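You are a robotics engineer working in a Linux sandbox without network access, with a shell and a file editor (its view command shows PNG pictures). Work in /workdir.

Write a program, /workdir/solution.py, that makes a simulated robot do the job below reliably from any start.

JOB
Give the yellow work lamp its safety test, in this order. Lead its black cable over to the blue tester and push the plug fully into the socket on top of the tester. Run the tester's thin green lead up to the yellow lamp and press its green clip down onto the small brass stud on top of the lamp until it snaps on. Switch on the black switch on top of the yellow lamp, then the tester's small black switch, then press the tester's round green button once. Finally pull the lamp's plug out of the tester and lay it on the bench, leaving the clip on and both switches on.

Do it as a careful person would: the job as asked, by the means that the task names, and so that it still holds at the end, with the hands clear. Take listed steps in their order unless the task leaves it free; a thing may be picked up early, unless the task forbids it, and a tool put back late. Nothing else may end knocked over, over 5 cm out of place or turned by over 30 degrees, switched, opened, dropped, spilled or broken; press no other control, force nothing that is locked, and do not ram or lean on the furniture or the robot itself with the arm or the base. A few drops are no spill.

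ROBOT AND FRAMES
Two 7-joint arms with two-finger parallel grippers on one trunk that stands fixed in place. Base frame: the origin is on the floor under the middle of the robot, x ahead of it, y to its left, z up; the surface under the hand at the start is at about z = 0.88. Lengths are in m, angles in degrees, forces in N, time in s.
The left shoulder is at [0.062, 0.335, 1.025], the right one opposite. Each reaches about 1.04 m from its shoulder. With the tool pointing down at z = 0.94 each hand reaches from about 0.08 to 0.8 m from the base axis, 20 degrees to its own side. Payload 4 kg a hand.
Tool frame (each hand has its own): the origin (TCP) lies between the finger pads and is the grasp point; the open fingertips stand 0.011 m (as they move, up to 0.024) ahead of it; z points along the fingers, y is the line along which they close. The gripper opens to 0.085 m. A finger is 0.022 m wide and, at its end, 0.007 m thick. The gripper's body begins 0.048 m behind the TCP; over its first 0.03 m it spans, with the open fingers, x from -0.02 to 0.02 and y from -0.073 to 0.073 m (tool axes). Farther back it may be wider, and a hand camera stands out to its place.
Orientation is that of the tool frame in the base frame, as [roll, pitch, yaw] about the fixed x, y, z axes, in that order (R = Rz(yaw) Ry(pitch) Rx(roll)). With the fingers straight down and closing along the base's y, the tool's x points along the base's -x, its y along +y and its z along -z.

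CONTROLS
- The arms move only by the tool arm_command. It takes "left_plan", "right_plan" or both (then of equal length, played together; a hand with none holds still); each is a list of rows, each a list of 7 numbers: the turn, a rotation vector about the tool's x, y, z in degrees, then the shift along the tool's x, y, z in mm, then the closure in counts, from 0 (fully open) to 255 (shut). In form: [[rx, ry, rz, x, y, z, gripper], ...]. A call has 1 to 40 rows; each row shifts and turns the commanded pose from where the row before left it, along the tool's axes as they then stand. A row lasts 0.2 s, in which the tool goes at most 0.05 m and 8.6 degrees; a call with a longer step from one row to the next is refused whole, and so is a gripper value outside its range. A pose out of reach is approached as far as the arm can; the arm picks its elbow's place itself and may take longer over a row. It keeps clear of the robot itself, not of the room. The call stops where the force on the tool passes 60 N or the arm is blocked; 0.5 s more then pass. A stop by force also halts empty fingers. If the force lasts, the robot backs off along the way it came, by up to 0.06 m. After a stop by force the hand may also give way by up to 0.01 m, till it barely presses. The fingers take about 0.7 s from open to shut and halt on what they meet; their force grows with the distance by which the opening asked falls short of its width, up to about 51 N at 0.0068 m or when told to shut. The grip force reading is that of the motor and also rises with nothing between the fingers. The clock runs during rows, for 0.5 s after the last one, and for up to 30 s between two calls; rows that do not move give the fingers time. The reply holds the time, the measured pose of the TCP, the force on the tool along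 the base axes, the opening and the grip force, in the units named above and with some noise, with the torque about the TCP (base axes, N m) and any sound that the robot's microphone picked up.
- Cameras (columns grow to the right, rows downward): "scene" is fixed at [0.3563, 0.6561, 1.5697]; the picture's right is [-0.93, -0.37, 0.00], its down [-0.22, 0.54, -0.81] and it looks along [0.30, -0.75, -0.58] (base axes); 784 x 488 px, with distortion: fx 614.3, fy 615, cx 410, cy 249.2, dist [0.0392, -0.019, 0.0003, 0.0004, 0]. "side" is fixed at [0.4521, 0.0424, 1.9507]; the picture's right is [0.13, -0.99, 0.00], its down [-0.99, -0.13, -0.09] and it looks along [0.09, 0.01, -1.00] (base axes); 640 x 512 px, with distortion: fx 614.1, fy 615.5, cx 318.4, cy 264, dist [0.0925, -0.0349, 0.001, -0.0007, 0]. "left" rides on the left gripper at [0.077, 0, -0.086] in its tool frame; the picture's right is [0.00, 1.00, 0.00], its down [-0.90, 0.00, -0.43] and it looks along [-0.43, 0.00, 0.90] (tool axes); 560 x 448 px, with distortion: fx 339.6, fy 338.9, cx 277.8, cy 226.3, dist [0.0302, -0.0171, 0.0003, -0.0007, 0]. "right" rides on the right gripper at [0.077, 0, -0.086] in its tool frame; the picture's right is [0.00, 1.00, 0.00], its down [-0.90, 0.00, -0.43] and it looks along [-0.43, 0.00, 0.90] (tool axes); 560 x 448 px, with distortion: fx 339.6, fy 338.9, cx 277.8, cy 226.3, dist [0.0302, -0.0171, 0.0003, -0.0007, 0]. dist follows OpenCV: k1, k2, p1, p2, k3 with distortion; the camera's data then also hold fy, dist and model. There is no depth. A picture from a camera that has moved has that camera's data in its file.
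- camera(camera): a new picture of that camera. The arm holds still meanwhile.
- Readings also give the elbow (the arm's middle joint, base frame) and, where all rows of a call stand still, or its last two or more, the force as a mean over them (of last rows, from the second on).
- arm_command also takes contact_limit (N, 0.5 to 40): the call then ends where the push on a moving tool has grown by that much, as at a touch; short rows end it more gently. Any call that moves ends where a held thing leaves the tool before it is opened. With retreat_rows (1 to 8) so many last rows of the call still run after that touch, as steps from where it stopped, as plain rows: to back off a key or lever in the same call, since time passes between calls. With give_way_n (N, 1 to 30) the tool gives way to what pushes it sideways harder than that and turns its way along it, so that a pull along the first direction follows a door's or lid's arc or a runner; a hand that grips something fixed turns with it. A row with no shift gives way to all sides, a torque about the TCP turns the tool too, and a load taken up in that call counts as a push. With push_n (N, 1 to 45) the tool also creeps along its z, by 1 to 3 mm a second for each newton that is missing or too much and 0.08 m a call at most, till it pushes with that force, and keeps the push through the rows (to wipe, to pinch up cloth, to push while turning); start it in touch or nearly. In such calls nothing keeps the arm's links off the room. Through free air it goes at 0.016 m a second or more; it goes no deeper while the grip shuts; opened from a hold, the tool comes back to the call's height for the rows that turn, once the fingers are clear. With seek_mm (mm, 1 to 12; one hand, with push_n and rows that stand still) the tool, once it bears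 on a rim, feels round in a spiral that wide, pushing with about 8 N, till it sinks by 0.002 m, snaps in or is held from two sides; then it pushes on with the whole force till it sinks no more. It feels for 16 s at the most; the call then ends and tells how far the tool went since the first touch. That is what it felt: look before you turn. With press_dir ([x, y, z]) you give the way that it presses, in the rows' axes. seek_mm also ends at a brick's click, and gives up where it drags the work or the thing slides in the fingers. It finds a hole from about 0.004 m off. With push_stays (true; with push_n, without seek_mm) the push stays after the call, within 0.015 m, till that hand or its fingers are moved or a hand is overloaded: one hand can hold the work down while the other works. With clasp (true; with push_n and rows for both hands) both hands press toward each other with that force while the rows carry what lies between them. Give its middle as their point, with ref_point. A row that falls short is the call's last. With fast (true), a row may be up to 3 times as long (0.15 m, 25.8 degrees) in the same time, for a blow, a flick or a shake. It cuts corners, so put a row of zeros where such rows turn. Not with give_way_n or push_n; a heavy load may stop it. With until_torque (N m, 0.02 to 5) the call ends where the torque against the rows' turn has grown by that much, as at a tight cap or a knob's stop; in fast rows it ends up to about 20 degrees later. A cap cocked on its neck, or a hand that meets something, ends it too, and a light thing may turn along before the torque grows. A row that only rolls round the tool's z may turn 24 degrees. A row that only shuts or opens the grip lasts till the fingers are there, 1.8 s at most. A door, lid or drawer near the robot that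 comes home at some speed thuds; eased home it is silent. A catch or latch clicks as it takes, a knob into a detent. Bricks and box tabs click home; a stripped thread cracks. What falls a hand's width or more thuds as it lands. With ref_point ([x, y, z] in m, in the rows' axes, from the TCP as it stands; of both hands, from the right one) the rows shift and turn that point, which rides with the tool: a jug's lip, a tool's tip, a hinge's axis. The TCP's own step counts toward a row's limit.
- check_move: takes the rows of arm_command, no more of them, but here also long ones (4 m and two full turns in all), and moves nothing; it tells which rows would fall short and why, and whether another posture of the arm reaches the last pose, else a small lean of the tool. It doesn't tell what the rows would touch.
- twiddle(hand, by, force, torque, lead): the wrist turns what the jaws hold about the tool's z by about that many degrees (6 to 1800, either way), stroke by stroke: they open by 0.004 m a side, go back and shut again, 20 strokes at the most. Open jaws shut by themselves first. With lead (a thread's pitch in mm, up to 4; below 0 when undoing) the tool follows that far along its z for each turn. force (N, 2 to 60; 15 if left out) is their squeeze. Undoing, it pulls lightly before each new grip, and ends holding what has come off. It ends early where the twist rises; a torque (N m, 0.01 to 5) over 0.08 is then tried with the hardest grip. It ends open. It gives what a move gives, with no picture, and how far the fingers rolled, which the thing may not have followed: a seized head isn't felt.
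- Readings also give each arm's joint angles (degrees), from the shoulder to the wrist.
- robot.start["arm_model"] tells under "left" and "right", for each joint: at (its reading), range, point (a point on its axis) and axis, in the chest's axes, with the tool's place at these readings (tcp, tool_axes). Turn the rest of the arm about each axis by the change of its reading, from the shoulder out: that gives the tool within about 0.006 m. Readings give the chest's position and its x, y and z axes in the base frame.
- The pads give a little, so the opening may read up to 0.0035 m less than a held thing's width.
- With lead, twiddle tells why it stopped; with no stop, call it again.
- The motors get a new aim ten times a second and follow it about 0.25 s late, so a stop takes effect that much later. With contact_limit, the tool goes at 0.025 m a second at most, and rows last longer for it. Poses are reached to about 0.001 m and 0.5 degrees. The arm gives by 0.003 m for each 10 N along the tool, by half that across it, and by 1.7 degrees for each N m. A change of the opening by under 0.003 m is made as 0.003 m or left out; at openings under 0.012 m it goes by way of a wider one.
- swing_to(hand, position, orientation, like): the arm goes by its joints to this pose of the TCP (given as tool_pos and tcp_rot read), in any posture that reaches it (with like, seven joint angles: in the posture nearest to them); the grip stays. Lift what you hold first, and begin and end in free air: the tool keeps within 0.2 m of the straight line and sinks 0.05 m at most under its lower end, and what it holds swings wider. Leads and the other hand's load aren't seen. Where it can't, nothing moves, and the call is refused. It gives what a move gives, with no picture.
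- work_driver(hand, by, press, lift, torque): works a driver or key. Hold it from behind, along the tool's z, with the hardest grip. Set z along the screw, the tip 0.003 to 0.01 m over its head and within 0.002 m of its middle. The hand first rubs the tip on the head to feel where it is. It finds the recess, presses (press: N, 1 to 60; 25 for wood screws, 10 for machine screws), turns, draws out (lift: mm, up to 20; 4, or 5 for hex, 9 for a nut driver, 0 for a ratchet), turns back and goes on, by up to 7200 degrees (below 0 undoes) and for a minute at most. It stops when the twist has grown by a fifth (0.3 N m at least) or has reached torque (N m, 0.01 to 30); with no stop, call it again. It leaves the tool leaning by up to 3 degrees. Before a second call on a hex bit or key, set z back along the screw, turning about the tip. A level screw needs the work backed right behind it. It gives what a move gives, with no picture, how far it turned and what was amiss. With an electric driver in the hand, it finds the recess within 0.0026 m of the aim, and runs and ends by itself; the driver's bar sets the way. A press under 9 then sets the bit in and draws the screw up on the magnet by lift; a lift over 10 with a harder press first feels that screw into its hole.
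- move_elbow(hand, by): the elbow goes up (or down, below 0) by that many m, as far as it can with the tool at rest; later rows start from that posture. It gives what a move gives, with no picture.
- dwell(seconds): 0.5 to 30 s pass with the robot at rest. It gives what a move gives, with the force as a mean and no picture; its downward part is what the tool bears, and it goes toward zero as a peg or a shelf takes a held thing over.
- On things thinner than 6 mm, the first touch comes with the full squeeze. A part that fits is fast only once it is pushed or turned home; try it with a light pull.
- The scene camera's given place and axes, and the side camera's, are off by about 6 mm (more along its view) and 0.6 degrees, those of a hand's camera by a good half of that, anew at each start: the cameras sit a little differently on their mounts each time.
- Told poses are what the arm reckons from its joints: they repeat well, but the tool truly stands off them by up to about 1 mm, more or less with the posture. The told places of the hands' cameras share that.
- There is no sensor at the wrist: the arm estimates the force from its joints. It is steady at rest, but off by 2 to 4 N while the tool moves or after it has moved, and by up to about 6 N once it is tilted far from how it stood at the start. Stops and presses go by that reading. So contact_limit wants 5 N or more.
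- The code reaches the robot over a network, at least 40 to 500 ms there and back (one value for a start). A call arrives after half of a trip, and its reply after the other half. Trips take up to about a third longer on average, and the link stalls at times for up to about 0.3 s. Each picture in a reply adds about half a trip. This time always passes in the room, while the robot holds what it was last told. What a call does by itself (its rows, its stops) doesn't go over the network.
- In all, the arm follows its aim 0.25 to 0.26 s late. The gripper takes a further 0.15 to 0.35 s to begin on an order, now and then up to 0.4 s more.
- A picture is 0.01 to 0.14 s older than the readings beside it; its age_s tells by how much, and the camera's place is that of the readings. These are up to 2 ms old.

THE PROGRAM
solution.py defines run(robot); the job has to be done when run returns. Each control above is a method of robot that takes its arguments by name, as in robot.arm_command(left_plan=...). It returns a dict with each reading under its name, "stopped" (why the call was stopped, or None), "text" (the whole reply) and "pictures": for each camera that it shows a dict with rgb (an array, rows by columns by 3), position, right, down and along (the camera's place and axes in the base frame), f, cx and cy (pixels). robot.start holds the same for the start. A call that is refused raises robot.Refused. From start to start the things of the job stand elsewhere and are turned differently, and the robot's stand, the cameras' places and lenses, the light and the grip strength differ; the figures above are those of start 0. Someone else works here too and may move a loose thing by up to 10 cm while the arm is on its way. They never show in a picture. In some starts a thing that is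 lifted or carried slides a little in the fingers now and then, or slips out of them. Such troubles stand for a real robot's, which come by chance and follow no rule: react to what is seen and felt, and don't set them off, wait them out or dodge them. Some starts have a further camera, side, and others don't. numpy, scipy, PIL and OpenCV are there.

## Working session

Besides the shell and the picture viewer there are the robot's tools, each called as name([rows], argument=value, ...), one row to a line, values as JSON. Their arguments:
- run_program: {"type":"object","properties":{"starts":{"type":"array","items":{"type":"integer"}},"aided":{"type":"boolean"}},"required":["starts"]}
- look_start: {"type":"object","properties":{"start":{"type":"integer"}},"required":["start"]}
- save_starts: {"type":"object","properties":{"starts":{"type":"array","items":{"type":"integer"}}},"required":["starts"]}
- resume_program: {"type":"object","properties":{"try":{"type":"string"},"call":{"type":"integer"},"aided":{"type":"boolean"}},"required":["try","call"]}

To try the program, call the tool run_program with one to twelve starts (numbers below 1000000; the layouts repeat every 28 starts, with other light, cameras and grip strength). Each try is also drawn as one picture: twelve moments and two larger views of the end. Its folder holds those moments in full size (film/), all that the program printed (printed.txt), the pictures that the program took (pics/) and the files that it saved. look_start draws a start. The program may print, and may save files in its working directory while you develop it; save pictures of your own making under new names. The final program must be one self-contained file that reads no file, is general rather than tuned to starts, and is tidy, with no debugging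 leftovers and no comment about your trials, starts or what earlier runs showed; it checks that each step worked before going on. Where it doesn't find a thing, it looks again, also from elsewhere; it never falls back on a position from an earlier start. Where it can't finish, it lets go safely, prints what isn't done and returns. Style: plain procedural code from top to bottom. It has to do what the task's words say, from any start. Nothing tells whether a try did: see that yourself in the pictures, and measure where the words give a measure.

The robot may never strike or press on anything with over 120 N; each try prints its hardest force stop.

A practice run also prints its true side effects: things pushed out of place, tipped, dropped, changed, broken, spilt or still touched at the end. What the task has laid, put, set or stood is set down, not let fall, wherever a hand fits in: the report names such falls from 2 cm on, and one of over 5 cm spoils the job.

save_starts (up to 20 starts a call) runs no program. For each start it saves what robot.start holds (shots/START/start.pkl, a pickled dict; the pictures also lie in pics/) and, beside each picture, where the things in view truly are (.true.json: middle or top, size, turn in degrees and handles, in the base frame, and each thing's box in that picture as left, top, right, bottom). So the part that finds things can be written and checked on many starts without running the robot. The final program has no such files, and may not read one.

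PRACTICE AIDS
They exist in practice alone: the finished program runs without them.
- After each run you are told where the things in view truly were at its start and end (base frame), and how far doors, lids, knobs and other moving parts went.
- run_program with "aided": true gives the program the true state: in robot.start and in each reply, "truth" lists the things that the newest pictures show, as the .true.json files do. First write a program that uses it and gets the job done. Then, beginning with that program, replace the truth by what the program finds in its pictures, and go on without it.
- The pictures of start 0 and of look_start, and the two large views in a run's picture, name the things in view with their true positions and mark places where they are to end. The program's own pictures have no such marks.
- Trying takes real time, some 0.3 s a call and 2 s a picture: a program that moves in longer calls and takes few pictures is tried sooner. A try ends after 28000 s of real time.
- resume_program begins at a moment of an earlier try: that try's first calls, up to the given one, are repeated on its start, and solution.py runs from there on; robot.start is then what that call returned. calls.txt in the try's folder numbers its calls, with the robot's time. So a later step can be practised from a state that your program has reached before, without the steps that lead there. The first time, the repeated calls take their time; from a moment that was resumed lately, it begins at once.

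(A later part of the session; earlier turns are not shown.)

run_program(starts=[187,215,243,271,299,327,183,188,171,179,172,174], aided=true)

```text
start 187: the program ran to its end; ended at 247 s after 107 calls; force stops 0; side effects: none; picture: runs/037_start187/film.png
truly, at the start (base frame, m): yellow task lamp plug middle [0.792, 0.241, 0.902], turned 73.0 degrees; test outlet on top of the appliance tester middle [0.55, -0.195, 0.958], turned 90.0 degrees; yellow task lamp middle [0.746, 0.103, 0.967], turned -162.0 degrees; yellow task lamp switch middle [0.744, 0.108, 1.06], turned to -0.0 degrees (shut 0.0, open 60.0); appliance tester power switch middle [0.515, -0.035, 0.95], turned to -0.0 degrees (shut 0.0, open 60.0); appliance tester test button middle [0.52, -0.09, 0.944], slid to -0.0 (shut 0.0, open 0.004); voltage pen switch middle [0.367, -0.333, 0.908], turned to -0.0 degrees (shut 0.0, open 60.0); voltage pen middle [0.357, -0.385, 0.891], turned 170.0 degrees; heat gun dial middle [0.455, -0.6, 1.095], turned to 0.0 degrees (shut 0.0, open 120.0); electrician bench second drawer middle [0.476, -0.312, 0.762], slid to 0.0 (shut 0.0, open 0.34); earth test lead middle [0.409, -0.034, 0.883]; heat gun lead middle [0.712, -0.528, 1.041]; green earth clip middle [0.47, 0.12, 0.897], turned -90.0 degrees; red task lamp switch middle [0.595, 0.43, 1.06], turned to -0.0 degrees (shut 0.0, open 60.0); ceiling rose middle [0.71, 0.21, 1.467], turned -88.0 degrees; white flex offcut middle [0.332, 0.025, 0.883]
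truly, at the end (base frame, m): yellow task lamp plug middle [0.55, -0.195, 0.979], turned 90.0 degrees; test outlet on top of the appliance tester middle [0.55, -0.195, 0.958], turned 90.0 degrees; yellow task lamp middle [0.746, 0.103, 0.967], turned -162.0 degrees; yellow task lamp switch middle [0.744, 0.108, 1.06], turned to -0.0 degrees (shut 0.0, open 60.0); appliance tester power switch middle [0.515, -0.035, 0.95], turned to -0.0 degrees (shut 0.0, open 60.0); appliance tester test button middle [0.52, -0.09, 0.944], slid to -0.0 (shut 0.0, open 0.004); red task lamp switch middle [0.595, 0.43, 1.06], turned to -0.0 degrees (shut 0.0, open 60.0); heat gun dial middle [0.455, -0.6, 1.095], turned to 0.0 degrees (shut 0.0, open 120.0); ceiling rose middle [0.71, 0.31, 1.467], turned -89.0 degrees; ceiling rose middle [0.71, 0.41, 1.467], turned -89.0 degrees; red task lamp middle [0.6, 0.43, 0.967], turned -90.0 degrees; voltage pen switch middle [0.367, -0.333, 0.908], turned to -0.0 degrees (shut 0.0, open 60.0); ceiling rose middle [0.71, 0.21, 1.467], turned -88.0 degrees; voltage pen middle [0.357, -0.385, 0.891], turned 170.0 degrees; heat gun lead middle [0.712, -0.528, 1.041]; ceiling rose middle [0.808, 0.31, 1.467], turned -86.0 degrees
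truly, parts that move: yellow task lamp switch turns from 0 (shut) to 60 (open) degrees: -0 at the start, -0 to -0 on the way, -0 at the end; appliance tester power switch turns from 0 (shut) to 60 (open) degrees: -0 at the start, -0 to -0 on the way, -0 at the end; appliance tester test button slides from 0 (shut) to 4 (open) mm: -0 at the start, -0 to -0 on the way, -0 at the end; voltage pen switch turns from 0 (shut) to 60 (open) degrees: -0 at the start, -0 to -0 on the way, -0 at the end; heat gun dial turns from 0 (shut) to 120 (open) degrees: 0 at the start, 0 to 0 on the way, 0 at the end; electrician bench second drawer slides from 0 (shut) to 340 (open) mm: 0 at the start, 0 to 0 on the way, 0 at the end; red task lamp switch turns from 0 (shut) to 60 (open) degrees: -0 at the start, -0 to -0 on the way, -0 at the end
Done: find the tester and the lamp
Done: plug the lamp into the tester
Not done: snap the clip onto the stud
Not done: switch the lamp on
Not done: switch the tester on
Not done: press the test button
Not done: unplug the lamp and lay the plug on the bench
Not done: see that the clip and both switches are still on

start 215: the program ran to its end; ended at 280 s after 106 calls; force stops 0; side effects: none; picture: runs/037_start215/film.png
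truly, at the start (base frame, m): yellow task lamp plug middle [0.792, 0.241, 0.902], turned 73.0 degrees; test outlet on top of the appliance tester middle [0.55, -0.195, 0.958], turned 90.0 degrees; yellow task lamp middle [0.746, 0.103, 0.967], turned -162.0 degrees; yellow task lamp switch middle [0.744, 0.108, 1.06], turned to -0.0 degrees (shut 0.0, open 60.0); appliance tester power switch middle [0.515, -0.035, 0.95], turned to -0.0 degrees (shut 0.0, open 60.0); appliance tester test button middle [0.52, -0.09, 0.944], slid to -0.0 (shut 0.0, open 0.004); voltage pen switch middle [0.367, -0.333, 0.908], turned to -0.0 degrees (shut 0.0, open 60.0); cross screwdriver middle [0.703, -0.25, 1.465], turned -92.0 degrees; earth test lead middle [0.409, -0.034, 0.883]; hank of earth sleeving middle [0.717, -0.045, 1.461], turned -90.0 degrees; white flex offcut middle [0.332, 0.025, 0.883]; voltage pen middle [0.357, -0.385, 0.891], turned 170.0 degrees
truly, at the end (base frame, m): yellow task lamp plug middle [0.55, -0.195, 0.979], turned 90.0 degrees; test outlet on top of the appliance tester middle [0.55, -0.195, 0.958], turned 90.0 degrees; yellow task lamp middle [0.732, 0.074, 0.967], turned -143.0 degrees; yellow task lamp switch middle [0.729, 0.078, 1.06], turned to -0.0 degrees (shut 0.0, open 60.0); appliance tester power switch middle [0.515, -0.035, 0.95], turned to -0.0 degrees (shut 0.0, open 60.0); appliance tester test button middle [0.52, -0.09, 0.944], slid to -0.0 (shut 0.0, open 0.004); red task lamp switch middle [0.595, 0.43, 1.06], turned to -0.0 degrees (shut 0.0, open 60.0); heat gun dial middle [0.455, -0.6, 1.095], turned to 0.0 degrees (shut 0.0, open 120.0); ceiling rose middle [0.71, 0.41, 1.467], turned -89.0 degrees; ceiling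 rose middle [0.71, 0.31, 1.467], turned -89.0 degrees; box of cable clips middle [0.697, -0.442, 1.472], turned -92.0 degrees; red task lamp middle [0.6, 0.43, 0.967], turned -90.0 degrees; cross screwdriver middle [0.703, -0.25, 1.465], turned -92.0 degrees; voltage pen switch middle [0.367, -0.333, 0.908], turned to -0.0 degrees (shut 0.0, open 60.0); ceiling rose middle [0.71, 0.21, 1.467], turned -88.0 degrees; voltage pen middle [0.357, -0.385, 0.891], turned 170.0 degrees
truly, parts that move: yellow task lamp switch turns from 0 (shut) to 60 (open) degrees: -0 at the start, -0 to -0 on the way, -0 at the end; appliance tester power switch turns from 0 (shut) to 60 (open) degrees: -0 at the start, -0 to -0 on the way, -0 at the end; appliance tester test button slides from 0 (shut) to 4 (open) mm: -0 at the start, -0 to -0 on the way, -0 at the end; voltage pen switch turns from 0 (shut) to 60 (open) degrees: -0 at the start, -0 to -0 on the way, -0 at the end; red task lamp switch turns from 0 (shut) to 60 (open) degrees: -0 at the start, -0 to -0 on the way, -0 at the end; heat gun dial turns from 0 (shut) to 120 (open) degrees: 0 at the start, 0 to 0 on the way, 0 at the end; electrician bench first drawer slides from 0 (shut) to 340 (open) mm: 0 at the start, 0 to 0 on the way, 0 at the end; electrician bench second drawer slides from 0 (shut) to 340 (open) mm: 0 at the start, 0 to 0 on the way, 0 at the end
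Done: find the tester and the lamp
Done: plug the lamp into the tester
Not done: snap the clip onto the stud
Not done: switch the lamp on
Not done: switch the tester on
Not done: press the test button
Not done: unplug the lamp and lay the plug on the bench
Not done: see that the clip and both switches are still on

start 243: the program ran to its end; ended at 257 s after 107 calls; force stops 0; side effects: none; picture: runs/037_start243/film.png
truly, at the start (base frame, m): yellow task lamp plug middle [0.792, 0.241, 0.902], turned 73.0 degrees; test outlet on top of the appliance tester middle [0.55, -0.195, 0.958], turned 90.0 degrees; yellow task lamp middle [0.746, 0.103, 0.967], turned -162.0 degrees; yellow task lamp switch middle [0.744, 0.108, 1.06], turned to -0.0 degrees (shut 0.0, open 60.0); appliance tester power switch middle [0.515, -0.035, 0.95], turned to -0.0 degrees (shut 0.0, open 60.0); appliance tester test button middle [0.52, -0.09, 0.944], slid to -0.0 (shut 0.0, open 0.004); voltage pen switch middle [0.367, -0.333, 0.908], turned to -0.0 degrees (shut 0.0, open 60.0); voltage pen middle [0.357, -0.385, 0.891], turned 170.0 degrees; heat gun dial middle [0.455, -0.6, 1.095], turned to 0.0 degrees (shut 0.0, open 120.0); electrician bench second drawer middle [0.476, -0.312, 0.762], slid to 0.0 (shut 0.0, open 0.34); earth test lead middle [0.409, -0.034, 0.883]; heat gun lead middle [0.712, -0.528, 1.041]; green earth clip middle [0.47, 0.12, 0.897], turned -90.0 degrees; white flex offcut middle [0.332, 0.025, 0.883]; red task lamp switch middle [0.595, 0.43, 1.06], turned to -0.0 degrees (shut 0.0, open 60.0); ceiling rose middle [0.71, 0.31, 1.467], turned -89.0 degrees
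truly, at the end (base frame, m): yellow task lamp plug middle [0.55, -0.195, 0.979], turned 90.0 degrees; test outlet on top of the appliance tester middle [0.55, -0.195, 0.958], turned 90.0 degrees; yellow task lamp middle [0.732, 0.067, 0.967], turned -139.0 degrees; yellow task lamp switch middle [0.729, 0.071, 1.06], turned to -0.0 degrees (shut 0.0, open 60.0); appliance tester power switch middle [0.515, -0.035, 0.95], turned to -0.0 degrees (shut 0.0, open 60.0); appliance tester test button middle [0.52, -0.09, 0.944], slid to -0.0 (shut 0.0, open 0.004); red task lamp switch middle [0.595, 0.43, 1.06], turned to -0.0 degrees (shut 0.0, open 60.0); heat gun dial middle [0.455, -0.6, 1.095], turned to 0.0 degrees (shut 0.0, open 120.0); ceiling rose middle [0.71, 0.41, 1.467], turned -89.0 degrees; ceiling rose middle [0.71, 0.31, 1.467], turned -89.0 degrees; red task lamp middle [0.6, 0.43, 0.967], turned -90.0 degrees; cross screwdriver middle [0.703, -0.25, 1.465], turned -92.0 degrees; voltage pen switch middle [0.367, -0.333, 0.908], turned to -0.0 degrees (shut 0.0, open 60.0); voltage pen middle [0.357, -0.385, 0.891], turned 170.0 degrees; heat gun lead middle [0.712, -0.528, 1.041]; ceiling rose middle [0.808, 0.31, 1.467], turned -86.0 degrees
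truly, parts that move: yellow task lamp switch turns from 0 (shut) to 60 (open) degrees: -0 at the start, -0 to -0 on the way, -0 at the end; appliance tester power switch turns from 0 (shut) to 60 (open) degrees: -0 at the start, -0 to -0 on the way, -0 at the end; appliance tester test button slides from 0 (shut) to 4 (open) mm: -0 at the start, -0 to -0 on the way, -0 at the end; voltage pen switch turns from 0 (shut) to 60 (open) degrees: -0 at the start, -0 to -0 on the way, -0 at the end; heat gun dial turns from 0 (shut) to 120 (open) degrees: 0 at the start, 0 to 0 on the way, 0 at the end; electrician bench second drawer slides from 0 (shut) to 340 (open) mm: 0 at the start, 0 to 0 on the way, 0 at the end; red task lamp switch turns from 0 (shut) to 60 (open) degrees: -0 at the start, -0 to -0 on the way, -0 at the end; electrician bench first drawer slides from 0 (shut) to 340 (open) mm: 0 at the start, 0 to 0 on the way, 0 at the end
Done: find the tester and the lamp
Done: plug the lamp into the tester
Not done: snap the clip onto the stud
Not done: switch the lamp on
Not done: switch the tester on
Not done: press the test button
Not done: unplug the lamp and lay the plug on the bench
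Not done: see that the clip and both switches are still on

start 271: the program ran to its end; ended at 279 s after 127 calls; force stops 0; side effects: none; picture: runs/037_start271/film.png
truly, at the start (base frame, m): yellow task lamp plug middle [0.792, 0.241, 0.902], turned 73.0 degrees; test outlet on top of the appliance tester middle [0.55, -0.195, 0.958], turned 90.0 degrees; yellow task lamp middle [0.746, 0.103, 0.967], turned -162.0 degrees; yellow task lamp switch middle [0.744, 0.108, 1.06], turned to -0.0 degrees (shut 0.0, open 60.0); appliance tester power switch middle [0.515, -0.035, 0.95], turned to -0.0 degrees (shut 0.0, open 60.0); appliance tester test button middle [0.52, -0.09, 0.944], slid to -0.0 (shut 0.0, open 0.004); voltage pen switch middle [0.367, -0.333, 0.908], turned to -0.0 degrees (shut 0.0, open 60.0); voltage pen middle [0.357, -0.385, 0.891], turned 170.0 degrees; heat gun dial middle [0.455, -0.6, 1.095], turned to 0.0 degrees (shut 0.0, open 120.0); electrician bench second drawer middle [0.476, -0.312, 0.762], slid to 0.0 (shut 0.0, open 0.34); earth test lead middle [0.409, -0.034, 0.883]; heat gun lead middle [0.712, -0.528, 1.041]; green earth clip middle [0.47, 0.12, 0.897], turned -90.0 degrees; red task lamp switch middle [0.595, 0.43, 1.06], turned to -0.0 degrees (shut 0.0, open 60.0); ceiling rose middle [0.71, 0.21, 1.467], turned -88.0 degrees; white flex offcut middle [0.332, 0.025, 0.883]
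truly, at the end (base frame, m): yellow task lamp plug middle [0.55, -0.195, 0.979], turned 90.0 degrees; test outlet on top of the appliance tester middle [0.55, -0.195, 0.958], turned 90.0 degrees; yellow task lamp middle [0.746, 0.103, 0.967], turned -162.0 degrees; yellow task lamp switch middle [0.744, 0.108, 1.06], turned to -0.0 degrees (shut 0.0, open 60.0); appliance tester power switch middle [0.515, -0.035, 0.95], turned to -0.0 degrees (shut 0.0, open 60.0); appliance tester test button middle [0.52, -0.09, 0.944], slid to -0.0 (shut 0.0, open 0.004); red task lamp switch middle [0.595, 0.43, 1.06], turned to -0.0 degrees (shut 0.0, open 60.0); heat gun dial middle [0.455, -0.6, 1.095], turned to 0.0 degrees (shut 0.0, open 120.0); ceiling rose middle [0.71, 0.31, 1.467], turned -89.0 degrees; ceiling rose middle [0.71, 0.41, 1.467], turned -89.0 degrees; red task lamp middle [0.6, 0.43, 0.967], turned -90.0 degrees; cross screwdriver middle [0.703, -0.25, 1.465], turned -92.0 degrees; voltage pen switch middle [0.367, -0.333, 0.908], turned to -0.0 degrees (shut 0.0, open 60.0); ceiling rose middle [0.71, 0.21, 1.467], turned -88.0 degrees; voltage pen middle [0.357, -0.385, 0.891], turned 170.0 degrees; heat gun lead middle [0.712, -0.528, 1.041]
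truly, parts that move: yellow task lamp switch turns from 0 (shut) to 60 (open) degrees: -0 at the start, -0 to -0 on the way, -0 at the end; appliance tester power switch turns from 0 (shut) to 60 (open) degrees: -0 at the start, -0 to -0 on the way, -0 at the end; appliance tester test button slides from 0 (shut) to 4 (open) mm: -0 at the start, -0 to -0 on the way, -0 at the end; voltage pen switch turns from 0 (shut) to 60 (open) degrees: -0 at the start, -0 to -0 on the way, -0 at the end; heat gun dial turns from 0 (shut) to 120 (open) degrees: 0 at the start, 0 to 0 on the way, 0 at the end; electrician bench second drawer slides from 0 (shut) to 340 (open) mm: 0 at the start, 0 to 0 on the way, 0 at the end; red task lamp switch turns from 0 (shut) to 60 (open) degrees: -0 at the start, -0 to -0 on the way, -0 at the end; electrician bench first drawer slides from 0 (shut) to 340 (open) mm: 0 at the start, 0 to 0 on the way, 0 at the end
Done: find the tester and the lamp
Done: plug the lamp into the tester
Not done: snap the clip onto the stud
Not done: switch the lamp on
Not done: switch the tester on
Not done: press the test button
Not done: unplug the lamp and lay the plug on the bench
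Not done: see that the clip and both switches are still on

start 299: the program ran to its end; ended at 201 s after 84 calls; force stops 0; side effects: none; picture: runs/037_start299/film.png
truly, at the start (base frame, m): yellow task lamp plug middle [0.792, 0.241, 0.902], turned 73.0 degrees; test outlet on top of the appliance tester middle [0.55, -0.195, 0.958], turned 90.0 degrees; yellow task lamp middle [0.746, 0.103, 0.967], turned -162.0 degrees; yellow task lamp switch middle [0.744, 0.108, 1.06], turned to -0.0 degrees (shut 0.0, open 60.0); appliance tester power switch middle [0.515, -0.035, 0.95], turned to -0.0 degrees (shut 0.0, open 60.0); appliance tester test button middle [0.52, -0.09, 0.944], slid to -0.0 (shut 0.0, open 0.004); voltage pen switch middle [0.367, -0.333, 0.908], turned to -0.0 degrees (shut 0.0, open 60.0); cross screwdriver middle [0.703, -0.25, 1.465], turned -92.0 degrees; earth test lead middle [0.409, -0.034, 0.883]; green earth clip middle [0.47, 0.12, 0.897], turned -90.0 degrees; red task lamp switch middle [0.595, 0.43, 1.06], turned to -0.0 degrees (shut 0.0, open 60.0); hank of earth sleeving middle [0.717, -0.045, 1.461], turned -90.0 degrees; ceiling rose middle [0.71, 0.21, 1.467], turned -88.0 degrees; white flex offcut middle [0.332, 0.025, 0.883]; voltage pen middle [0.357, -0.385, 0.891], turned 170.0 degrees
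truly, at the end (base frame, m): yellow task lamp plug middle [0.55, -0.195, 0.979], turned -90.0 degrees; test outlet on top of the appliance tester middle [0.55, -0.195, 0.958], turned 90.0 degrees; yellow task lamp middle [0.738, 0.087, 0.967], turned -152.0 degrees; yellow task lamp switch middle [0.735, 0.092, 1.06], turned to -0.0 degrees (shut 0.0, open 60.0); appliance tester power switch middle [0.515, -0.035, 0.95], turned to -0.0 degrees (shut 0.0, open 60.0); appliance tester test button middle [0.52, -0.09, 0.944], slid to -0.0 (shut 0.0, open 0.004); red task lamp switch middle [0.595, 0.43, 1.06], turned to -0.0 degrees (shut 0.0, open 60.0); heat gun dial middle [0.455, -0.6, 1.095], turned to 0.0 degrees (shut 0.0, open 120.0); red task lamp middle [0.6, 0.43, 0.967], turned -90.0 degrees; cross screwdriver middle [0.703, -0.25, 1.465], turned -92.0 degrees; voltage pen switch middle [0.367, -0.333, 0.908], turned to -0.0 degrees (shut 0.0, open 60.0); ceiling rose middle [0.71, 0.21, 1.467], turned -88.0 degrees; voltage pen middle [0.357, -0.385, 0.891], turned 170.0 degrees; heat gun lead middle [0.712, -0.528, 1.041]; flat screwdriver middle [0.77, -0.25, 1.465], turned -92.0 degrees; green earth clip middle [0.47, 0.12, 0.897], turned -90.0 degrees
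truly, parts that move: yellow task lamp switch turns from 0 (shut) to 60 (open) degrees: -0 at the start, -0 to -0 on the way, -0 at the end; appliance tester power switch turns from 0 (shut) to 60 (open) degrees: -0 at the start, -0 to -0 on the way, -0 at the end; appliance tester test button slides from 0 (shut) to 4 (open) mm: -0 at the start, -0 to -0 on the way, -0 at the end; voltage pen switch turns from 0 (shut) to 60 (open) degrees: -0 at the start, -0 to -0 on the way, -0 at the end; red task lamp switch turns from 0 (shut) to 60 (open) degrees: -0 at the start, -0 to -0 on the way, -0 at the end; electrician bench first drawer slides from 0 (shut) to 340 (open) mm: 0 at the start, 0 to 0 on the way, 0 at the end; electrician bench second drawer slides from 0 (shut) to 340 (open) mm: 0 at the start, 0 to 0 on the way, 0 at the end; heat gun dial turns from 0 (shut) to 120 (open) degrees: 0 at the start, 0 to 0 on the way, 0 at the end
Done: find the tester and the lamp
Done: plug the lamp into the tester
Not done: snap the clip onto the stud
Not done: switch the lamp on
Not done: switch the tester on
Not done: press the test button
Not done: unplug the lamp and lay the plug on the bench
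Not done: see that the clip and both switches are still on

start 327: the program ran to its end; ended at 276 s after 103 calls; force stops 0; side effects: none; picture: runs/037_start327/film.png
truly, at the start (base frame, m): yellow task lamp plug middle [0.792, 0.241, 0.902], turned 73.0 degrees; test outlet on top of the appliance tester middle [0.55, -0.195, 0.958], turned 90.0 degrees; yellow task lamp middle [0.746, 0.103, 0.967], turned -162.0 degrees; yellow task lamp switch middle [0.744, 0.108, 1.06], turned to -0.0 degrees (shut 0.0, open 60.0); appliance tester power switch middle [0.515, -0.035, 0.95], turned to -0.0 degrees (shut 0.0, open 60.0); appliance tester test button middle [0.52, -0.09, 0.944], slid to -0.0 (shut 0.0, open 0.004); voltage pen switch middle [0.367, -0.333, 0.908], turned to -0.0 degrees (shut 0.0, open 60.0); voltage pen middle [0.357, -0.385, 0.891], turned 170.0 degrees; heat gun dial middle [0.455, -0.6, 1.095], turned to 0.0 degrees (shut 0.0, open 120.0); electrician bench second drawer middle [0.476, -0.312, 0.762], slid to 0.0 (shut 0.0, open 0.34); earth test lead middle [0.409, -0.034, 0.883]; heat gun lead middle [0.712, -0.528, 1.041]; green earth clip middle [0.47, 0.12, 0.897], turned -90.0 degrees; ceiling rose middle [0.71, 0.21, 1.467], turned -88.0 degrees; white flex offcut middle [0.332, 0.025, 0.883]; red task lamp switch middle [0.595, 0.43, 1.06], turned to -0.0 degrees (shut 0.0, open 60.0)
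truly, at the end (base frame, m): yellow task lamp plug middle [0.55, -0.195, 0.979], turned 90.0 degrees; test outlet on top of the appliance tester middle [0.55, -0.195, 0.958], turned 90.0 degrees; yellow task lamp middle [0.746, 0.103, 0.967], turned -162.0 degrees; yellow task lamp switch middle [0.744, 0.108, 1.06], turned to -0.0 degrees (shut 0.0, open 60.0); appliance tester power switch middle [0.515, -0.035, 0.95], turned to -0.0 degrees (shut 0.0, open 60.0); appliance tester test button middle [0.52, -0.09, 0.944], slid to -0.0 (shut 0.0, open 0.004); red task lamp switch middle [0.595, 0.43, 1.06], turned to -0.0 degrees (shut 0.0, open 60.0); heat gun dial middle [0.455, -0.6, 1.095], turned to 0.0 degrees (shut 0.0, open 120.0); ceiling rose middle [0.71, 0.41, 1.467], turned -89.0 degrees; ceiling rose middle [0.71, 0.31, 1.467], turned -89.0 degrees; red task lamp middle [0.6, 0.43, 0.967], turned -90.0 degrees; cross screwdriver middle [0.703, -0.25, 1.465], turned -92.0 degrees; voltage pen switch middle [0.367, -0.333, 0.908], turned to -0.0 degrees (shut 0.0, open 60.0); ceiling rose middle [0.71, 0.21, 1.467], turned -88.0 degrees; voltage pen middle [0.357, -0.385, 0.891], turned 170.0 degrees; heat gun lead middle [0.712, -0.528, 1.041]
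truly, parts that move: yellow task lamp switch turns from 0 (shut) to 60 (open) degrees: -0 at the start, -0 to -0 on the way, -0 at the end; appliance tester power switch turns from 0 (shut) to 60 (open) degrees: -0 at the start, -0 to -0 on the way, -0 at the end; appliance tester test button slides from 0 (shut) to 4 (open) mm: -0 at the start, -0 to -0 on the way, -0 at the end; voltage pen switch turns from 0 (shut) to 60 (open) degrees: -0 at the start, -0 to -0 on the way, -0 at the end; heat gun dial turns from 0 (shut) to 120 (open) degrees: 0 at the start, 0 to 0 on the way, 0 at the end; electrician bench second drawer slides from 0 (shut) to 340 (open) mm: 0 at the start, 0 to 0 on the way, 0 at the end; red task lamp switch turns from 0 (shut) to 60 (open) degrees: -0 at the start, -0 to -0 on the way, -0 at the end; electrician bench first drawer slides from 0 (shut) to 340 (open) mm: 0 at the start, 0 to 0 on the way, 0 at the end
Done: find the tester and the lamp
Done: plug the lamp into the tester
Not done: snap the clip onto the stud
Not done: switch the lamp on
Not done: switch the tester on
Not done: press the test button
Not done: unplug the lamp and lay the plug on the bench
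Not done: see that the clip and both switches are still on

start 183: the program ran to its end; ended at 220 s after 101 calls; force stops 0; side effects: none; picture: runs/037_start183/film.png
truly, at the start (base frame, m): yellow task lamp plug middle [0.796, 0.187, 0.902], turned -40.0 degrees; test outlet on top of the appliance tester middle [0.6, -0.245, 0.958], turned 90.0 degrees; yellow task lamp middle [0.718, 0.075, 0.967], turned 167.0 degrees; yellow task lamp switch middle [0.719, 0.08, 1.06], turned to -0.0 degrees (shut 0.0, open 60.0); appliance tester power switch middle [0.565, -0.085, 0.95], turned to -0.0 degrees (shut 0.0, open 60.0); appliance tester test button middle [0.57, -0.14, 0.944], slid to -0.0 (shut 0.0, open 0.004); voltage pen switch middle [0.417, -0.383, 0.908], turned to -0.0 degrees (shut 0.0, open 60.0); voltage pen middle [0.407, -0.435, 0.891], turned 170.0 degrees; red task lamp switch middle [0.645, 0.38, 1.06], turned to -0.0 degrees (shut 0.0, open 60.0); red task lamp middle [0.65, 0.38, 0.967], turned -90.0 degrees; earth test lead middle [0.459, -0.084, 0.883]; green earth clip middle [0.52, 0.07, 0.897], turned -90.0 degrees; white flex offcut middle [0.382, -0.025, 0.883]; electrician bench second drawer middle [0.526, -0.362, 0.762], slid to 0.0 (shut 0.0, open 0.34); electrician bench first drawer middle [0.526, 0.159, 0.762], slid to 0.0 (shut 0.0, open 0.34)
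truly, at the end (base frame, m): yellow task lamp plug middle [0.6, -0.245, 0.98], turned -90.0 degrees; test outlet on top of the appliance tester middle [0.6, -0.245, 0.958], turned 90.0 degrees; yellow task lamp middle [0.718, 0.075, 0.967], turned 167.0 degrees; yellow task lamp switch middle [0.719, 0.08, 1.06], turned to -0.0 degrees (shut 0.0, open 60.0); appliance tester power switch middle [0.565, -0.085, 0.95], turned to -0.0 degrees (shut 0.0, open 60.0); appliance tester test button middle [0.57, -0.14, 0.944], slid to -0.0 (shut 0.0, open 0.004); red task lamp switch middle [0.645, 0.38, 1.06], turned to -0.0 degrees (shut 0.0, open 60.0); voltage pen switch middle [0.417, -0.383, 0.908], turned to -0.0 degrees (shut 0.0, open 60.0); red task lamp middle [0.65, 0.38, 0.967], turned -90.0 degrees; voltage pen middle [0.407, -0.435, 0.891], turned 170.0 degrees; ceiling rose middle [0.76, 0.36, 1.467], turned -89.0 degrees; cross screwdriver middle [0.753, -0.3, 1.465], turned -92.0 degrees; ceiling rose middle [0.76, 0.26, 1.467], turned -89.0 degrees; yellow task lamp lead middle [0.658, -0.215, 0.948]; ceiling rose middle [0.76, 0.16, 1.467], turned -88.0 degrees; flat screwdriver middle [0.82, -0.3, 1.465], turned -92.0 degrees
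truly, parts that move: yellow task lamp switch turns from 0 (shut) to 60 (open) degrees: -0 at the start, -0 to -0 on the way, -0 at the end; appliance tester power switch turns from 0 (shut) to 60 (open) degrees: -0 at the start, -0 to -0 on the way, -0 at the end; appliance tester test button slides from 0 (shut) to 4 (open) mm: -0 at the start, -0 to -0 on the way, -0 at the end; voltage pen switch turns from 0 (shut) to 60 (open) degrees: -0 at the start, -0 to -0 on the way, -0 at the end; red task lamp switch turns from 0 (shut) to 60 (open) degrees: -0 at the start, -0 to -0 on the way, -0 at the end; electrician bench second drawer slides from 0 (shut) to 340 (open) mm: 0 at the start, 0 to 0 on the way, 0 at the end; electrician bench first drawer slides from 0 (shut) to 340 (open) mm: 0 at the start, 0 to 0 on the way, 0 at the end
Done: find the tester and the lamp
Done: plug the lamp into the tester
Not done: snap the clip onto the stud
Not done: switch the lamp on
Not done: switch the tester on
Not done: press the test button
Not done: unplug the lamp and lay the plug on the bench
Not done: see that the clip and both switches are still on

start 188: the program ran to its end; ended at 171 s after 85 calls; force stops 0; side effects: none; picture: runs/037_start188/film.png
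truly, at the start (base frame, m): yellow task lamp plug middle [0.742, 0.139, 0.898], turned -145.0 degrees; test outlet on top of the appliance tester middle [0.55, -0.245, 0.958], turned 90.0 degrees; yellow task lamp middle [0.765, 0.007, 0.967], turned -55.0 degrees; yellow task lamp switch middle [0.761, 0.004, 1.06], turned to -0.0 degrees (shut 0.0, open 60.0); appliance tester power switch middle [0.515, -0.085, 0.95], turned to -0.0 degrees (shut 0.0, open 60.0); appliance tester test button middle [0.52, -0.14, 0.944], slid to -0.0 (shut 0.0, open 0.004); red task lamp switch middle [0.595, 0.38, 1.06], turned to -0.0 degrees (shut 0.0, open 60.0); red task lamp middle [0.6, 0.38, 0.967], turned -90.0 degrees; green earth clip middle [0.47, 0.07, 0.897], turned -90.0 degrees; earth test lead middle [0.409, -0.084, 0.883]; white flex offcut middle [0.332, -0.025, 0.883]; electrician bench first drawer middle [0.476, 0.159, 0.762], slid to 0.0 (shut 0.0, open 0.34); cross screwdriver middle [0.703, -0.3, 1.465], turned -92.0 degrees; yellow task lamp lead middle [0.695, 0.136, 0.92]; voltage pen switch middle [0.367, -0.383, 0.908], turned to -0.0 degrees (shut 0.0, open 60.0); red task lamp lead middle [0.747, 0.319, 0.899]
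truly, at the end (base frame, m): yellow task lamp plug middle [0.55, -0.245, 0.979], turned -90.0 degrees; test outlet on top of the appliance tester middle [0.55, -0.245, 0.958], turned 90.0 degrees; yellow task lamp middle [0.765, 0.007, 0.967], turned -55.0 degrees; yellow task lamp switch middle [0.761, 0.004, 1.06], turned to -0.0 degrees (shut 0.0, open 60.0); appliance tester power switch middle [0.515, -0.085, 0.95], turned to -0.0 degrees (shut 0.0, open 60.0); appliance tester test button middle [0.52, -0.14, 0.944], slid to -0.0 (shut 0.0, open 0.004); red task lamp switch middle [0.595, 0.38, 1.06], turned to -0.0 degrees (shut 0.0, open 60.0); cross screwdriver middle [0.703, -0.3, 1.465], turned -92.0 degrees; red task lamp middle [0.6, 0.38, 0.967], turned -90.0 degrees; voltage pen switch middle [0.367, -0.383, 0.908], turned to -0.0 degrees (shut 0.0, open 60.0); voltage pen middle [0.357, -0.435, 0.891], turned 170.0 degrees; ceiling rose middle [0.71, 0.16, 1.467], turned -88.0 degrees; heat gun lead middle [0.712, -0.578, 1.041]
truly, parts that move: yellow task lamp switch turns from 0 (shut) to 60 (open) degrees: -0 at the start, -0 to -0 on the way, -0 at the end; appliance tester power switch turns from 0 (shut) to 60 (open) degrees: -0 at the start, -0 to -0 on the way, -0 at the end; appliance tester test button slides from 0 (shut) to 4 (open) mm: -0 at the start, -0 to -0 on the way, -0 at the end; red task lamp switch turns from 0 (shut) to 60 (open) degrees: -0 at the start, -0 to -0 on the way, -0 at the end; electrician bench first drawer slides from 0 (shut) to 340 (open) mm: 0 at the start, 0 to 0 on the way, 0 at the end; voltage pen switch turns from 0 (shut) to 60 (open) degrees: -0 at the start, -0 to -0 on the way, -0 at the end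; electrician bench second drawer slides from 0 (shut) to 340 (open) mm: 0 at the start, 0 to 0 on the way, 0 at the end
Done: find the tester and the lamp
Done: plug the lamp into the tester
Not done: snap the clip onto the stud
Not done: switch the lamp on
Not done: switch the tester on
Not done: press the test button
Not done: unplug the lamp and lay the plug on the bench
Not done: see that the clip and both switches are still on

start 171: the program ran to its end; ended at 156 s after 71 calls; force stops 0; side effects: none; picture: runs/037_start171/film.png
truly, at the start (base frame, m): yellow task lamp plug middle [0.685, 0.065, 0.902], turned -36.0 degrees; test outlet on top of the appliance tester middle [0.55, -0.195, 0.958], turned 90.0 degrees; yellow task lamp middle [0.598, 0.276, 0.967], turned 106.0 degrees; yellow task lamp switch middle [0.603, 0.277, 1.06], turned to -0.0 degrees (shut 0.0, open 60.0); appliance tester power switch middle [0.515, -0.035, 0.95], turned to -0.0 degrees (shut 0.0, open 60.0); appliance tester test button middle [0.52, -0.09, 0.944], slid to -0.0 (shut 0.0, open 0.004); voltage pen switch middle [0.367, -0.333, 0.908], turned to -0.0 degrees (shut 0.0, open 60.0); voltage pen middle [0.357, -0.385, 0.891], turned 170.0 degrees; electrician bench second drawer middle [0.476, -0.312, 0.762], slid to 0.0 (shut 0.0, open 0.34); earth test lead middle [0.407, -0.034, 0.883]; heat gun lead middle [0.712, -0.528, 1.041]; red task lamp switch middle [0.595, 0.43, 1.06], turned to -0.0 degrees (shut 0.0, open 60.0); green earth clip middle [0.459, 0.117, 0.897], turned -94.0 degrees; white flex offcut middle [0.332, 0.025, 0.883]; ceiling rose middle [0.71, 0.21, 1.467], turned -88.0 degrees
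truly, at the end (base frame, m): yellow task lamp plug middle [0.55, -0.195, 0.979], turned -90.0 degrees; test outlet on top of the appliance tester middle [0.55, -0.195, 0.958], turned 90.0 degrees; yellow task lamp middle [0.598, 0.276, 0.967], turned 106.0 degrees; yellow task lamp switch middle [0.603, 0.277, 1.06], turned to -0.0 degrees (shut 0.0, open 60.0); appliance tester power switch middle [0.515, -0.035, 0.95], turned to -0.0 degrees (shut 0.0, open 60.0); appliance tester test button middle [0.52, -0.09, 0.944], slid to -0.0 (shut 0.0, open 0.004); red task lamp switch middle [0.595, 0.43, 1.06], turned to -0.0 degrees (shut 0.0, open 60.0); heat gun dial middle [0.455, -0.6, 1.095], turned to 0.0 degrees (shut 0.0, open 120.0); box of cable clips middle [0.697, -0.442, 1.472], turned -92.0 degrees; red task lamp middle [0.6, 0.43, 0.967], turned -90.0 degrees; cross screwdriver middle [0.703, -0.25, 1.465], turned -92.0 degrees; voltage pen switch middle [0.367, -0.333, 0.908], turned to -0.0 degrees (shut 0.0, open 60.0); ceiling rose middle [0.71, 0.21, 1.467], turned -88.0 degrees; voltage pen middle [0.357, -0.385, 0.891], turned 170.0 degrees; heat gun lead middle [0.712, -0.528, 1.041]; flat screwdriver middle [0.77, -0.25, 1.465], turned -92.0 degrees
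truly, parts that move: yellow task lamp switch turns from 0 (shut) to 60 (open) degrees: -0 at the start, -0 to -0 on the way, -0 at the end; appliance tester power switch turns from 0 (shut) to 60 (open) degrees: -0 at the start, -0 to -0 on the way, -0 at the end; appliance tester test button slides from 0 (shut) to 4 (open) mm: -0 at the start, -0 to -0 on the way, -0 at the end; voltage pen switch turns from 0 (shut) to 60 (open) degrees: -0 at the start, -0 to -0 on the way, -0 at the end; electrician bench second drawer slides from 0 (shut) to 340 (open) mm: 0 at the start, 0 to 0 on the way, 0 at the end; red task lamp switch turns from 0 (shut) to 60 (open) degrees: -0 at the start, -0 to -0 on the way, -0 at the end; electrician bench first drawer slides from 0 (shut) to 340 (open) mm: 0 at the start, 0 to 0 on the way, 0 at the end; heat gun dial turns from 0 (shut) to 120 (open) degrees: 0 at the start, 0 to 0 on the way, 0 at the end
Done: find the tester and the lamp
Done: plug the lamp into the tester
Not done: snap the clip onto the stud
Not done: switch the lamp on
Not done: switch the tester on
Not done: press the test button
Not done: unplug the lamp and lay the plug on the bench
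Not done: see that the clip and both switches are still on

start 179: the program ran to its end; ended at 144 s after 60 calls; force stops 0; side effects: none; picture: runs/037_start179/film.png
truly, at the start (base frame, m): yellow task lamp plug middle [0.918, -0.083, 0.902], turned -173.0 degrees; test outlet on top of the appliance tester middle [0.65, -0.245, 0.958], turned 90.0 degrees; yellow task lamp middle [0.882, 0.081, 0.967], turned 83.0 degrees; yellow task lamp switch middle [0.887, 0.08, 1.06], turned to -0.0 degrees (shut 0.0, open 60.0); appliance tester power switch middle [0.615, -0.085, 0.95], turned to -0.0 degrees (shut 0.0, open 60.0); appliance tester test button middle [0.62, -0.14, 0.944], slid to -0.0 (shut 0.0, open 0.004); white flex offcut middle [0.432, -0.025, 0.883]; earth test lead middle [0.509, -0.084, 0.883]; voltage pen switch middle [0.467, -0.383, 0.908], turned to -0.0 degrees (shut 0.0, open 60.0)
truly, at the end (base frame, m): yellow task lamp plug middle [0.65, -0.245, 0.979], turned 90.0 degrees; test outlet on top of the appliance tester middle [0.65, -0.245, 0.958], turned 90.0 degrees; yellow task lamp middle [0.882, 0.081, 0.967], turned 83.0 degrees; yellow task lamp switch middle [0.887, 0.08, 1.06], turned to -0.0 degrees (shut 0.0, open 60.0); appliance tester power switch middle [0.615, -0.085, 0.95], turned to -0.0 degrees (shut 0.0, open 60.0); appliance tester test button middle [0.62, -0.14, 0.944], slid to -0.0 (shut 0.0, open 0.004); red task lamp switch middle [0.695, 0.38, 1.06], turned to -0.0 degrees (shut 0.0, open 60.0); heat gun dial middle [0.555, -0.65, 1.095], turned to 0.0 degrees (shut 0.0, open 120.0); voltage pen switch middle [0.467, -0.383, 0.908], turned to -0.0 degrees (shut 0.0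, open 60.0); voltage pen middle [0.457, -0.435, 0.891], turned 170.0 degrees; red task lamp middle [0.7, 0.38, 0.967], turned -90.0 degrees; cross screwdriver middle [0.803, -0.3, 1.465], turned -92.0 degrees; ceiling rose middle [0.81, 0.36, 1.467], turned -89.0 degrees; ceiling rose middle [0.81, 0.26, 1.467], turned -89.0 degrees
truly, parts that move: yellow task lamp switch turns from 0 (shut) to 60 (open) degrees: -0 at the start, -0 to -0 on the way, -0 at the end; appliance tester power switch turns from 0 (shut) to 60 (open) degrees: -0 at the start, -0 to -0 on the way, -0 at the end; appliance tester test button slides from 0 (shut) to 4 (open) mm: -0 at the start, -0 to -0 on the way, -0 at the end; voltage pen switch turns from 0 (shut) to 60 (open) degrees: -0 at the start, -0 to -0 on the way, -0 at the end; red task lamp switch turns from 0 (shut) to 60 (open) degrees: -0 at the start, -0 to -0 on the way, -0 at the end; heat gun dial turns from 0 (shut) to 120 (open) degrees: 0 at the start, 0 to 0 on the way, 0 at the end; electrician bench second drawer slides from 0 (shut) to 340 (open) mm: 0 at the start, 0 to 0 on the way, 0 at the end; electrician bench first drawer slides from 0 (shut) to 340 (open) mm: 0 at the start, 0 to 0 on the way, 0 at the end
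Done: find the tester and the lamp
Done: plug the lamp into the tester
Not done: snap the clip onto the stud
Not done: switch the lamp on
Not done: switch the tester on
Not done: press the test button
Not done: unplug the lamp and lay the plug on the bench
Not done: see that the clip and both switches are still on

start 172: the program ran to its end; ended at 181 s after 76 calls; force stops 0; side effects: none; picture: runs/037_start172/film.png
truly, at the start (base frame, m): yellow task lamp plug middle [0.752, 0.047, 0.902], turned 173.0 degrees; test outlet on top of the appliance tester middle [0.55, -0.145, 0.958], turned 90.0 degrees; yellow task lamp middle [0.614, 0.165, 0.967], turned -173.0 degrees; yellow task lamp switch middle [0.613, 0.17, 1.06], turned to -0.0 degrees (shut 0.0, open 60.0); appliance tester power switch middle [0.515, 0.015, 0.95], turned to -0.0 degrees (shut 0.0, open 60.0); appliance tester test button middle [0.52, -0.04, 0.944], slid to -0.0 (shut 0.0, open 0.004); voltage pen switch middle [0.367, -0.283, 0.908], turned to -0.0 degrees (shut 0.0, open 60.0); heat gun dial middle [0.455, -0.55, 1.095], turned to 0.0 degrees (shut 0.0, open 120.0); voltage pen middle [0.357, -0.335, 0.891], turned 170.0 degrees; heat gun lead middle [0.712, -0.478, 1.041]; electrician bench second drawer middle [0.476, -0.262, 0.762], slid to 0.0 (shut 0.0, open 0.34); green earth clip middle [0.47, 0.17, 0.897], turned -90.0 degrees; white flex offcut middle [0.332, 0.075, 0.883]; earth test lead middle [0.409, 0.016, 0.883]; ceiling rose middle [0.71, 0.26, 1.467], turned -88.0 degrees; red task lamp switch middle [0.595, 0.48, 1.06], turned to -0.0 degrees (shut 0.0, open 60.0)
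truly, at the end (base frame, m): yellow task lamp plug middle [0.55, -0.145, 0.979], turned -90.0 degrees; test outlet on top of the appliance tester middle [0.55, -0.145, 0.958], turned 90.0 degrees; yellow task lamp middle [0.649, 0.116, 0.971], turned -177.0 degrees; yellow task lamp switch middle [0.649, 0.128, 1.063], turned to -0.0 degrees (shut 0.0, open 60.0); appliance tester power switch middle [0.515, 0.015, 0.95], turned to -0.0 degrees (shut 0.0, open 60.0); appliance tester test button middle [0.52, -0.04, 0.944], slid to -0.0 (shut 0.0, open 0.004); heat gun dial middle [0.455, -0.55, 1.095], turned to 0.0 degrees (shut 0.0, open 120.0); red task lamp switch middle [0.595, 0.48, 1.06], turned to -0.0 degrees (shut 0.0, open 60.0); ceiling rose middle [0.71, 0.26, 1.467], turned -88.0 degrees; red task lamp middle [0.6, 0.48, 0.967], turned -90.0 degrees; voltage pen switch middle [0.367, -0.283, 0.908], turned to -0.0 degrees (shut 0.0, open 60.0); voltage pen middle [0.357, -0.335, 0.891], turned 170.0 degrees; heat gun lead middle [0.712, -0.478, 1.041]; green earth clip middle [0.47, 0.17, 0.897], turned -90.0 degrees; hank of earth sleeving middle [0.717, 0.125, 1.461], turned -90.0 degrees
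truly, parts that move: yellow task lamp switch turns from 0 (shut) to 60 (open) degrees: -0 at the start, -0 to -0 on the way, -0 at the end; appliance tester power switch turns from 0 (shut) to 60 (open) degrees: -0 at the start, -0 to -0 on the way, -0 at the end; appliance tester test button slides from 0 (shut) to 4 (open) mm: -0 at the start, -0 to -0 on the way, -0 at the end; voltage pen switch turns from 0 (shut) to 60 (open) degrees: -0 at the start, -0 to -0 on the way, -0 at the end; heat gun dial turns from 0 (shut) to 120 (open) degrees: 0 at the start, 0 to 0 on the way, 0 at the end; electrician bench second drawer slides from 0 (shut) to 340 (open) mm: 0 at the start, 0 to 0 on the way, 0 at the end; red task lamp switch turns from 0 (shut) to 60 (open) degrees: -0 at the start, -0 to -0 on the way, -0 at the end; electrician bench first drawer slides from 0 (shut) to 340 (open) mm: 0 at the start, 0 to 0 on the way, 0 at the end
Done: find the tester and the lamp
Done: plug the lamp into the tester
Not done: snap the clip onto the stud
Not done: switch the lamp on
Not done: switch the tester on
Not done: press the test button
Not done: unplug the lamp and lay the plug on the bench
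Not done: see that the clip and both switches are still on

start 174: the program ran to its end; ended at 136 s after 62 calls; force stops 0; side effects: none; picture: runs/037_start174/film.png
truly, at the start (base frame, m): yellow task lamp plug middle [0.901, 0.158, 0.901], turned -162.0 degrees; test outlet on top of the appliance tester middle [0.65, -0.195, 0.958], turned 90.0 degrees; yellow task lamp middle [0.494, 0.356, 0.967], turned -163.0 degrees; yellow task lamp switch middle [0.493, 0.361, 1.06], turned to -0.0 degrees (shut 0.0, open 60.0); appliance tester power switch middle [0.615, -0.035, 0.95], turned to -0.0 degrees (shut 0.0, open 60.0); appliance tester test button middle [0.62, -0.09, 0.944], slid to -0.0 (shut 0.0, open 0.004); voltage pen switch middle [0.467, -0.333, 0.908], turned to -0.0 degrees (shut 0.0, open 60.0); voltage pen middle [0.457, -0.385, 0.891], turned 170.0 degrees; earth test lead middle [0.509, -0.034, 0.883]; electrician bench second drawer middle [0.576, -0.312, 0.762], slid to 0.0 (shut 0.0, open 0.34); white flex offcut middle [0.432, 0.025, 0.883]
truly, at the end (base frame, m): yellow task lamp plug middle [0.65, -0.195, 0.979], turned 90.0 degrees; test outlet on top of the appliance tester middle [0.65, -0.195, 0.958], turned 90.0 degrees; yellow task lamp middle [0.494, 0.356, 0.967], turned -163.0 degrees; yellow task lamp switch middle [0.493, 0.361, 1.06], turned to -0.0 degrees (shut 0.0, open 60.0); appliance tester power switch middle [0.615, -0.035, 0.95], turned to -0.0 degrees (shut 0.0, open 60.0); appliance tester test button middle [0.62, -0.09, 0.944], slid to -0.0 (shut 0.0, open 0.004); heat gun dial middle [0.555, -0.6, 1.095], turned to 0.0 degrees (shut 0.0, open 120.0); red task lamp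 switch middle [0.695, 0.43, 1.06], turned to -0.0 degrees (shut 0.0, open 60.0); voltage pen switch middle [0.467, -0.333, 0.908], turned to -0.0 degrees (shut 0.0, open 60.0); voltage pen middle [0.457, -0.385, 0.891], turned 170.0 degrees; red task lamp middle [0.7, 0.43, 0.967], turned -90.0 degrees; ceiling rose middle [0.81, 0.41, 1.467], turned -89.0 degrees; ceiling rose middle [0.81, 0.31, 1.467], turned -89.0 degrees
truly, parts that move: yellow task lamp switch turns from 0 (shut) to 60 (open) degrees: -0 at the start, -0 to -0 on the way, -0 at the end; appliance tester power switch turns from 0 (shut) to 60 (open) degrees: -0 at the start, -0 to -0 on the way, -0 at the end; appliance tester test button slides from 0 (shut) to 4 (open) mm: -0 at the start, -0 to -0 on the way, -0 at the end; voltage pen switch turns from 0 (shut) to 60 (open) degrees: -0 at the start, -0 to -0 on the way, -0 at the end; electrician bench second drawer slides from 0 (shut) to 340 (open) mm: 0 at the start, 0 to 0 on the way, 0 at the end; red task lamp switch turns from 0 (shut) to 60 (open) degrees: -0 at the start, -0 to -0 on the way, -0 at the end; heat gun dial turns from 0 (shut) to 120 (open) degrees: 0 at the start, 0 to 0 on the way, 0 at the end; electrician bench first drawer slides from 0 (shut) to 340 (open) mm: 0 at the start, 0 to 0 on the way, 0 at the end
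Done: find the tester and the lamp
Done: plug the lamp into the tester
Not done: snap the clip onto the stud
Not done: switch the lamp on
Not done: switch the tester on
Not done: press the test button
Not done: unplug the lamp and lay the plug on the bench
Not done: see that the clip and both switches are still on
```

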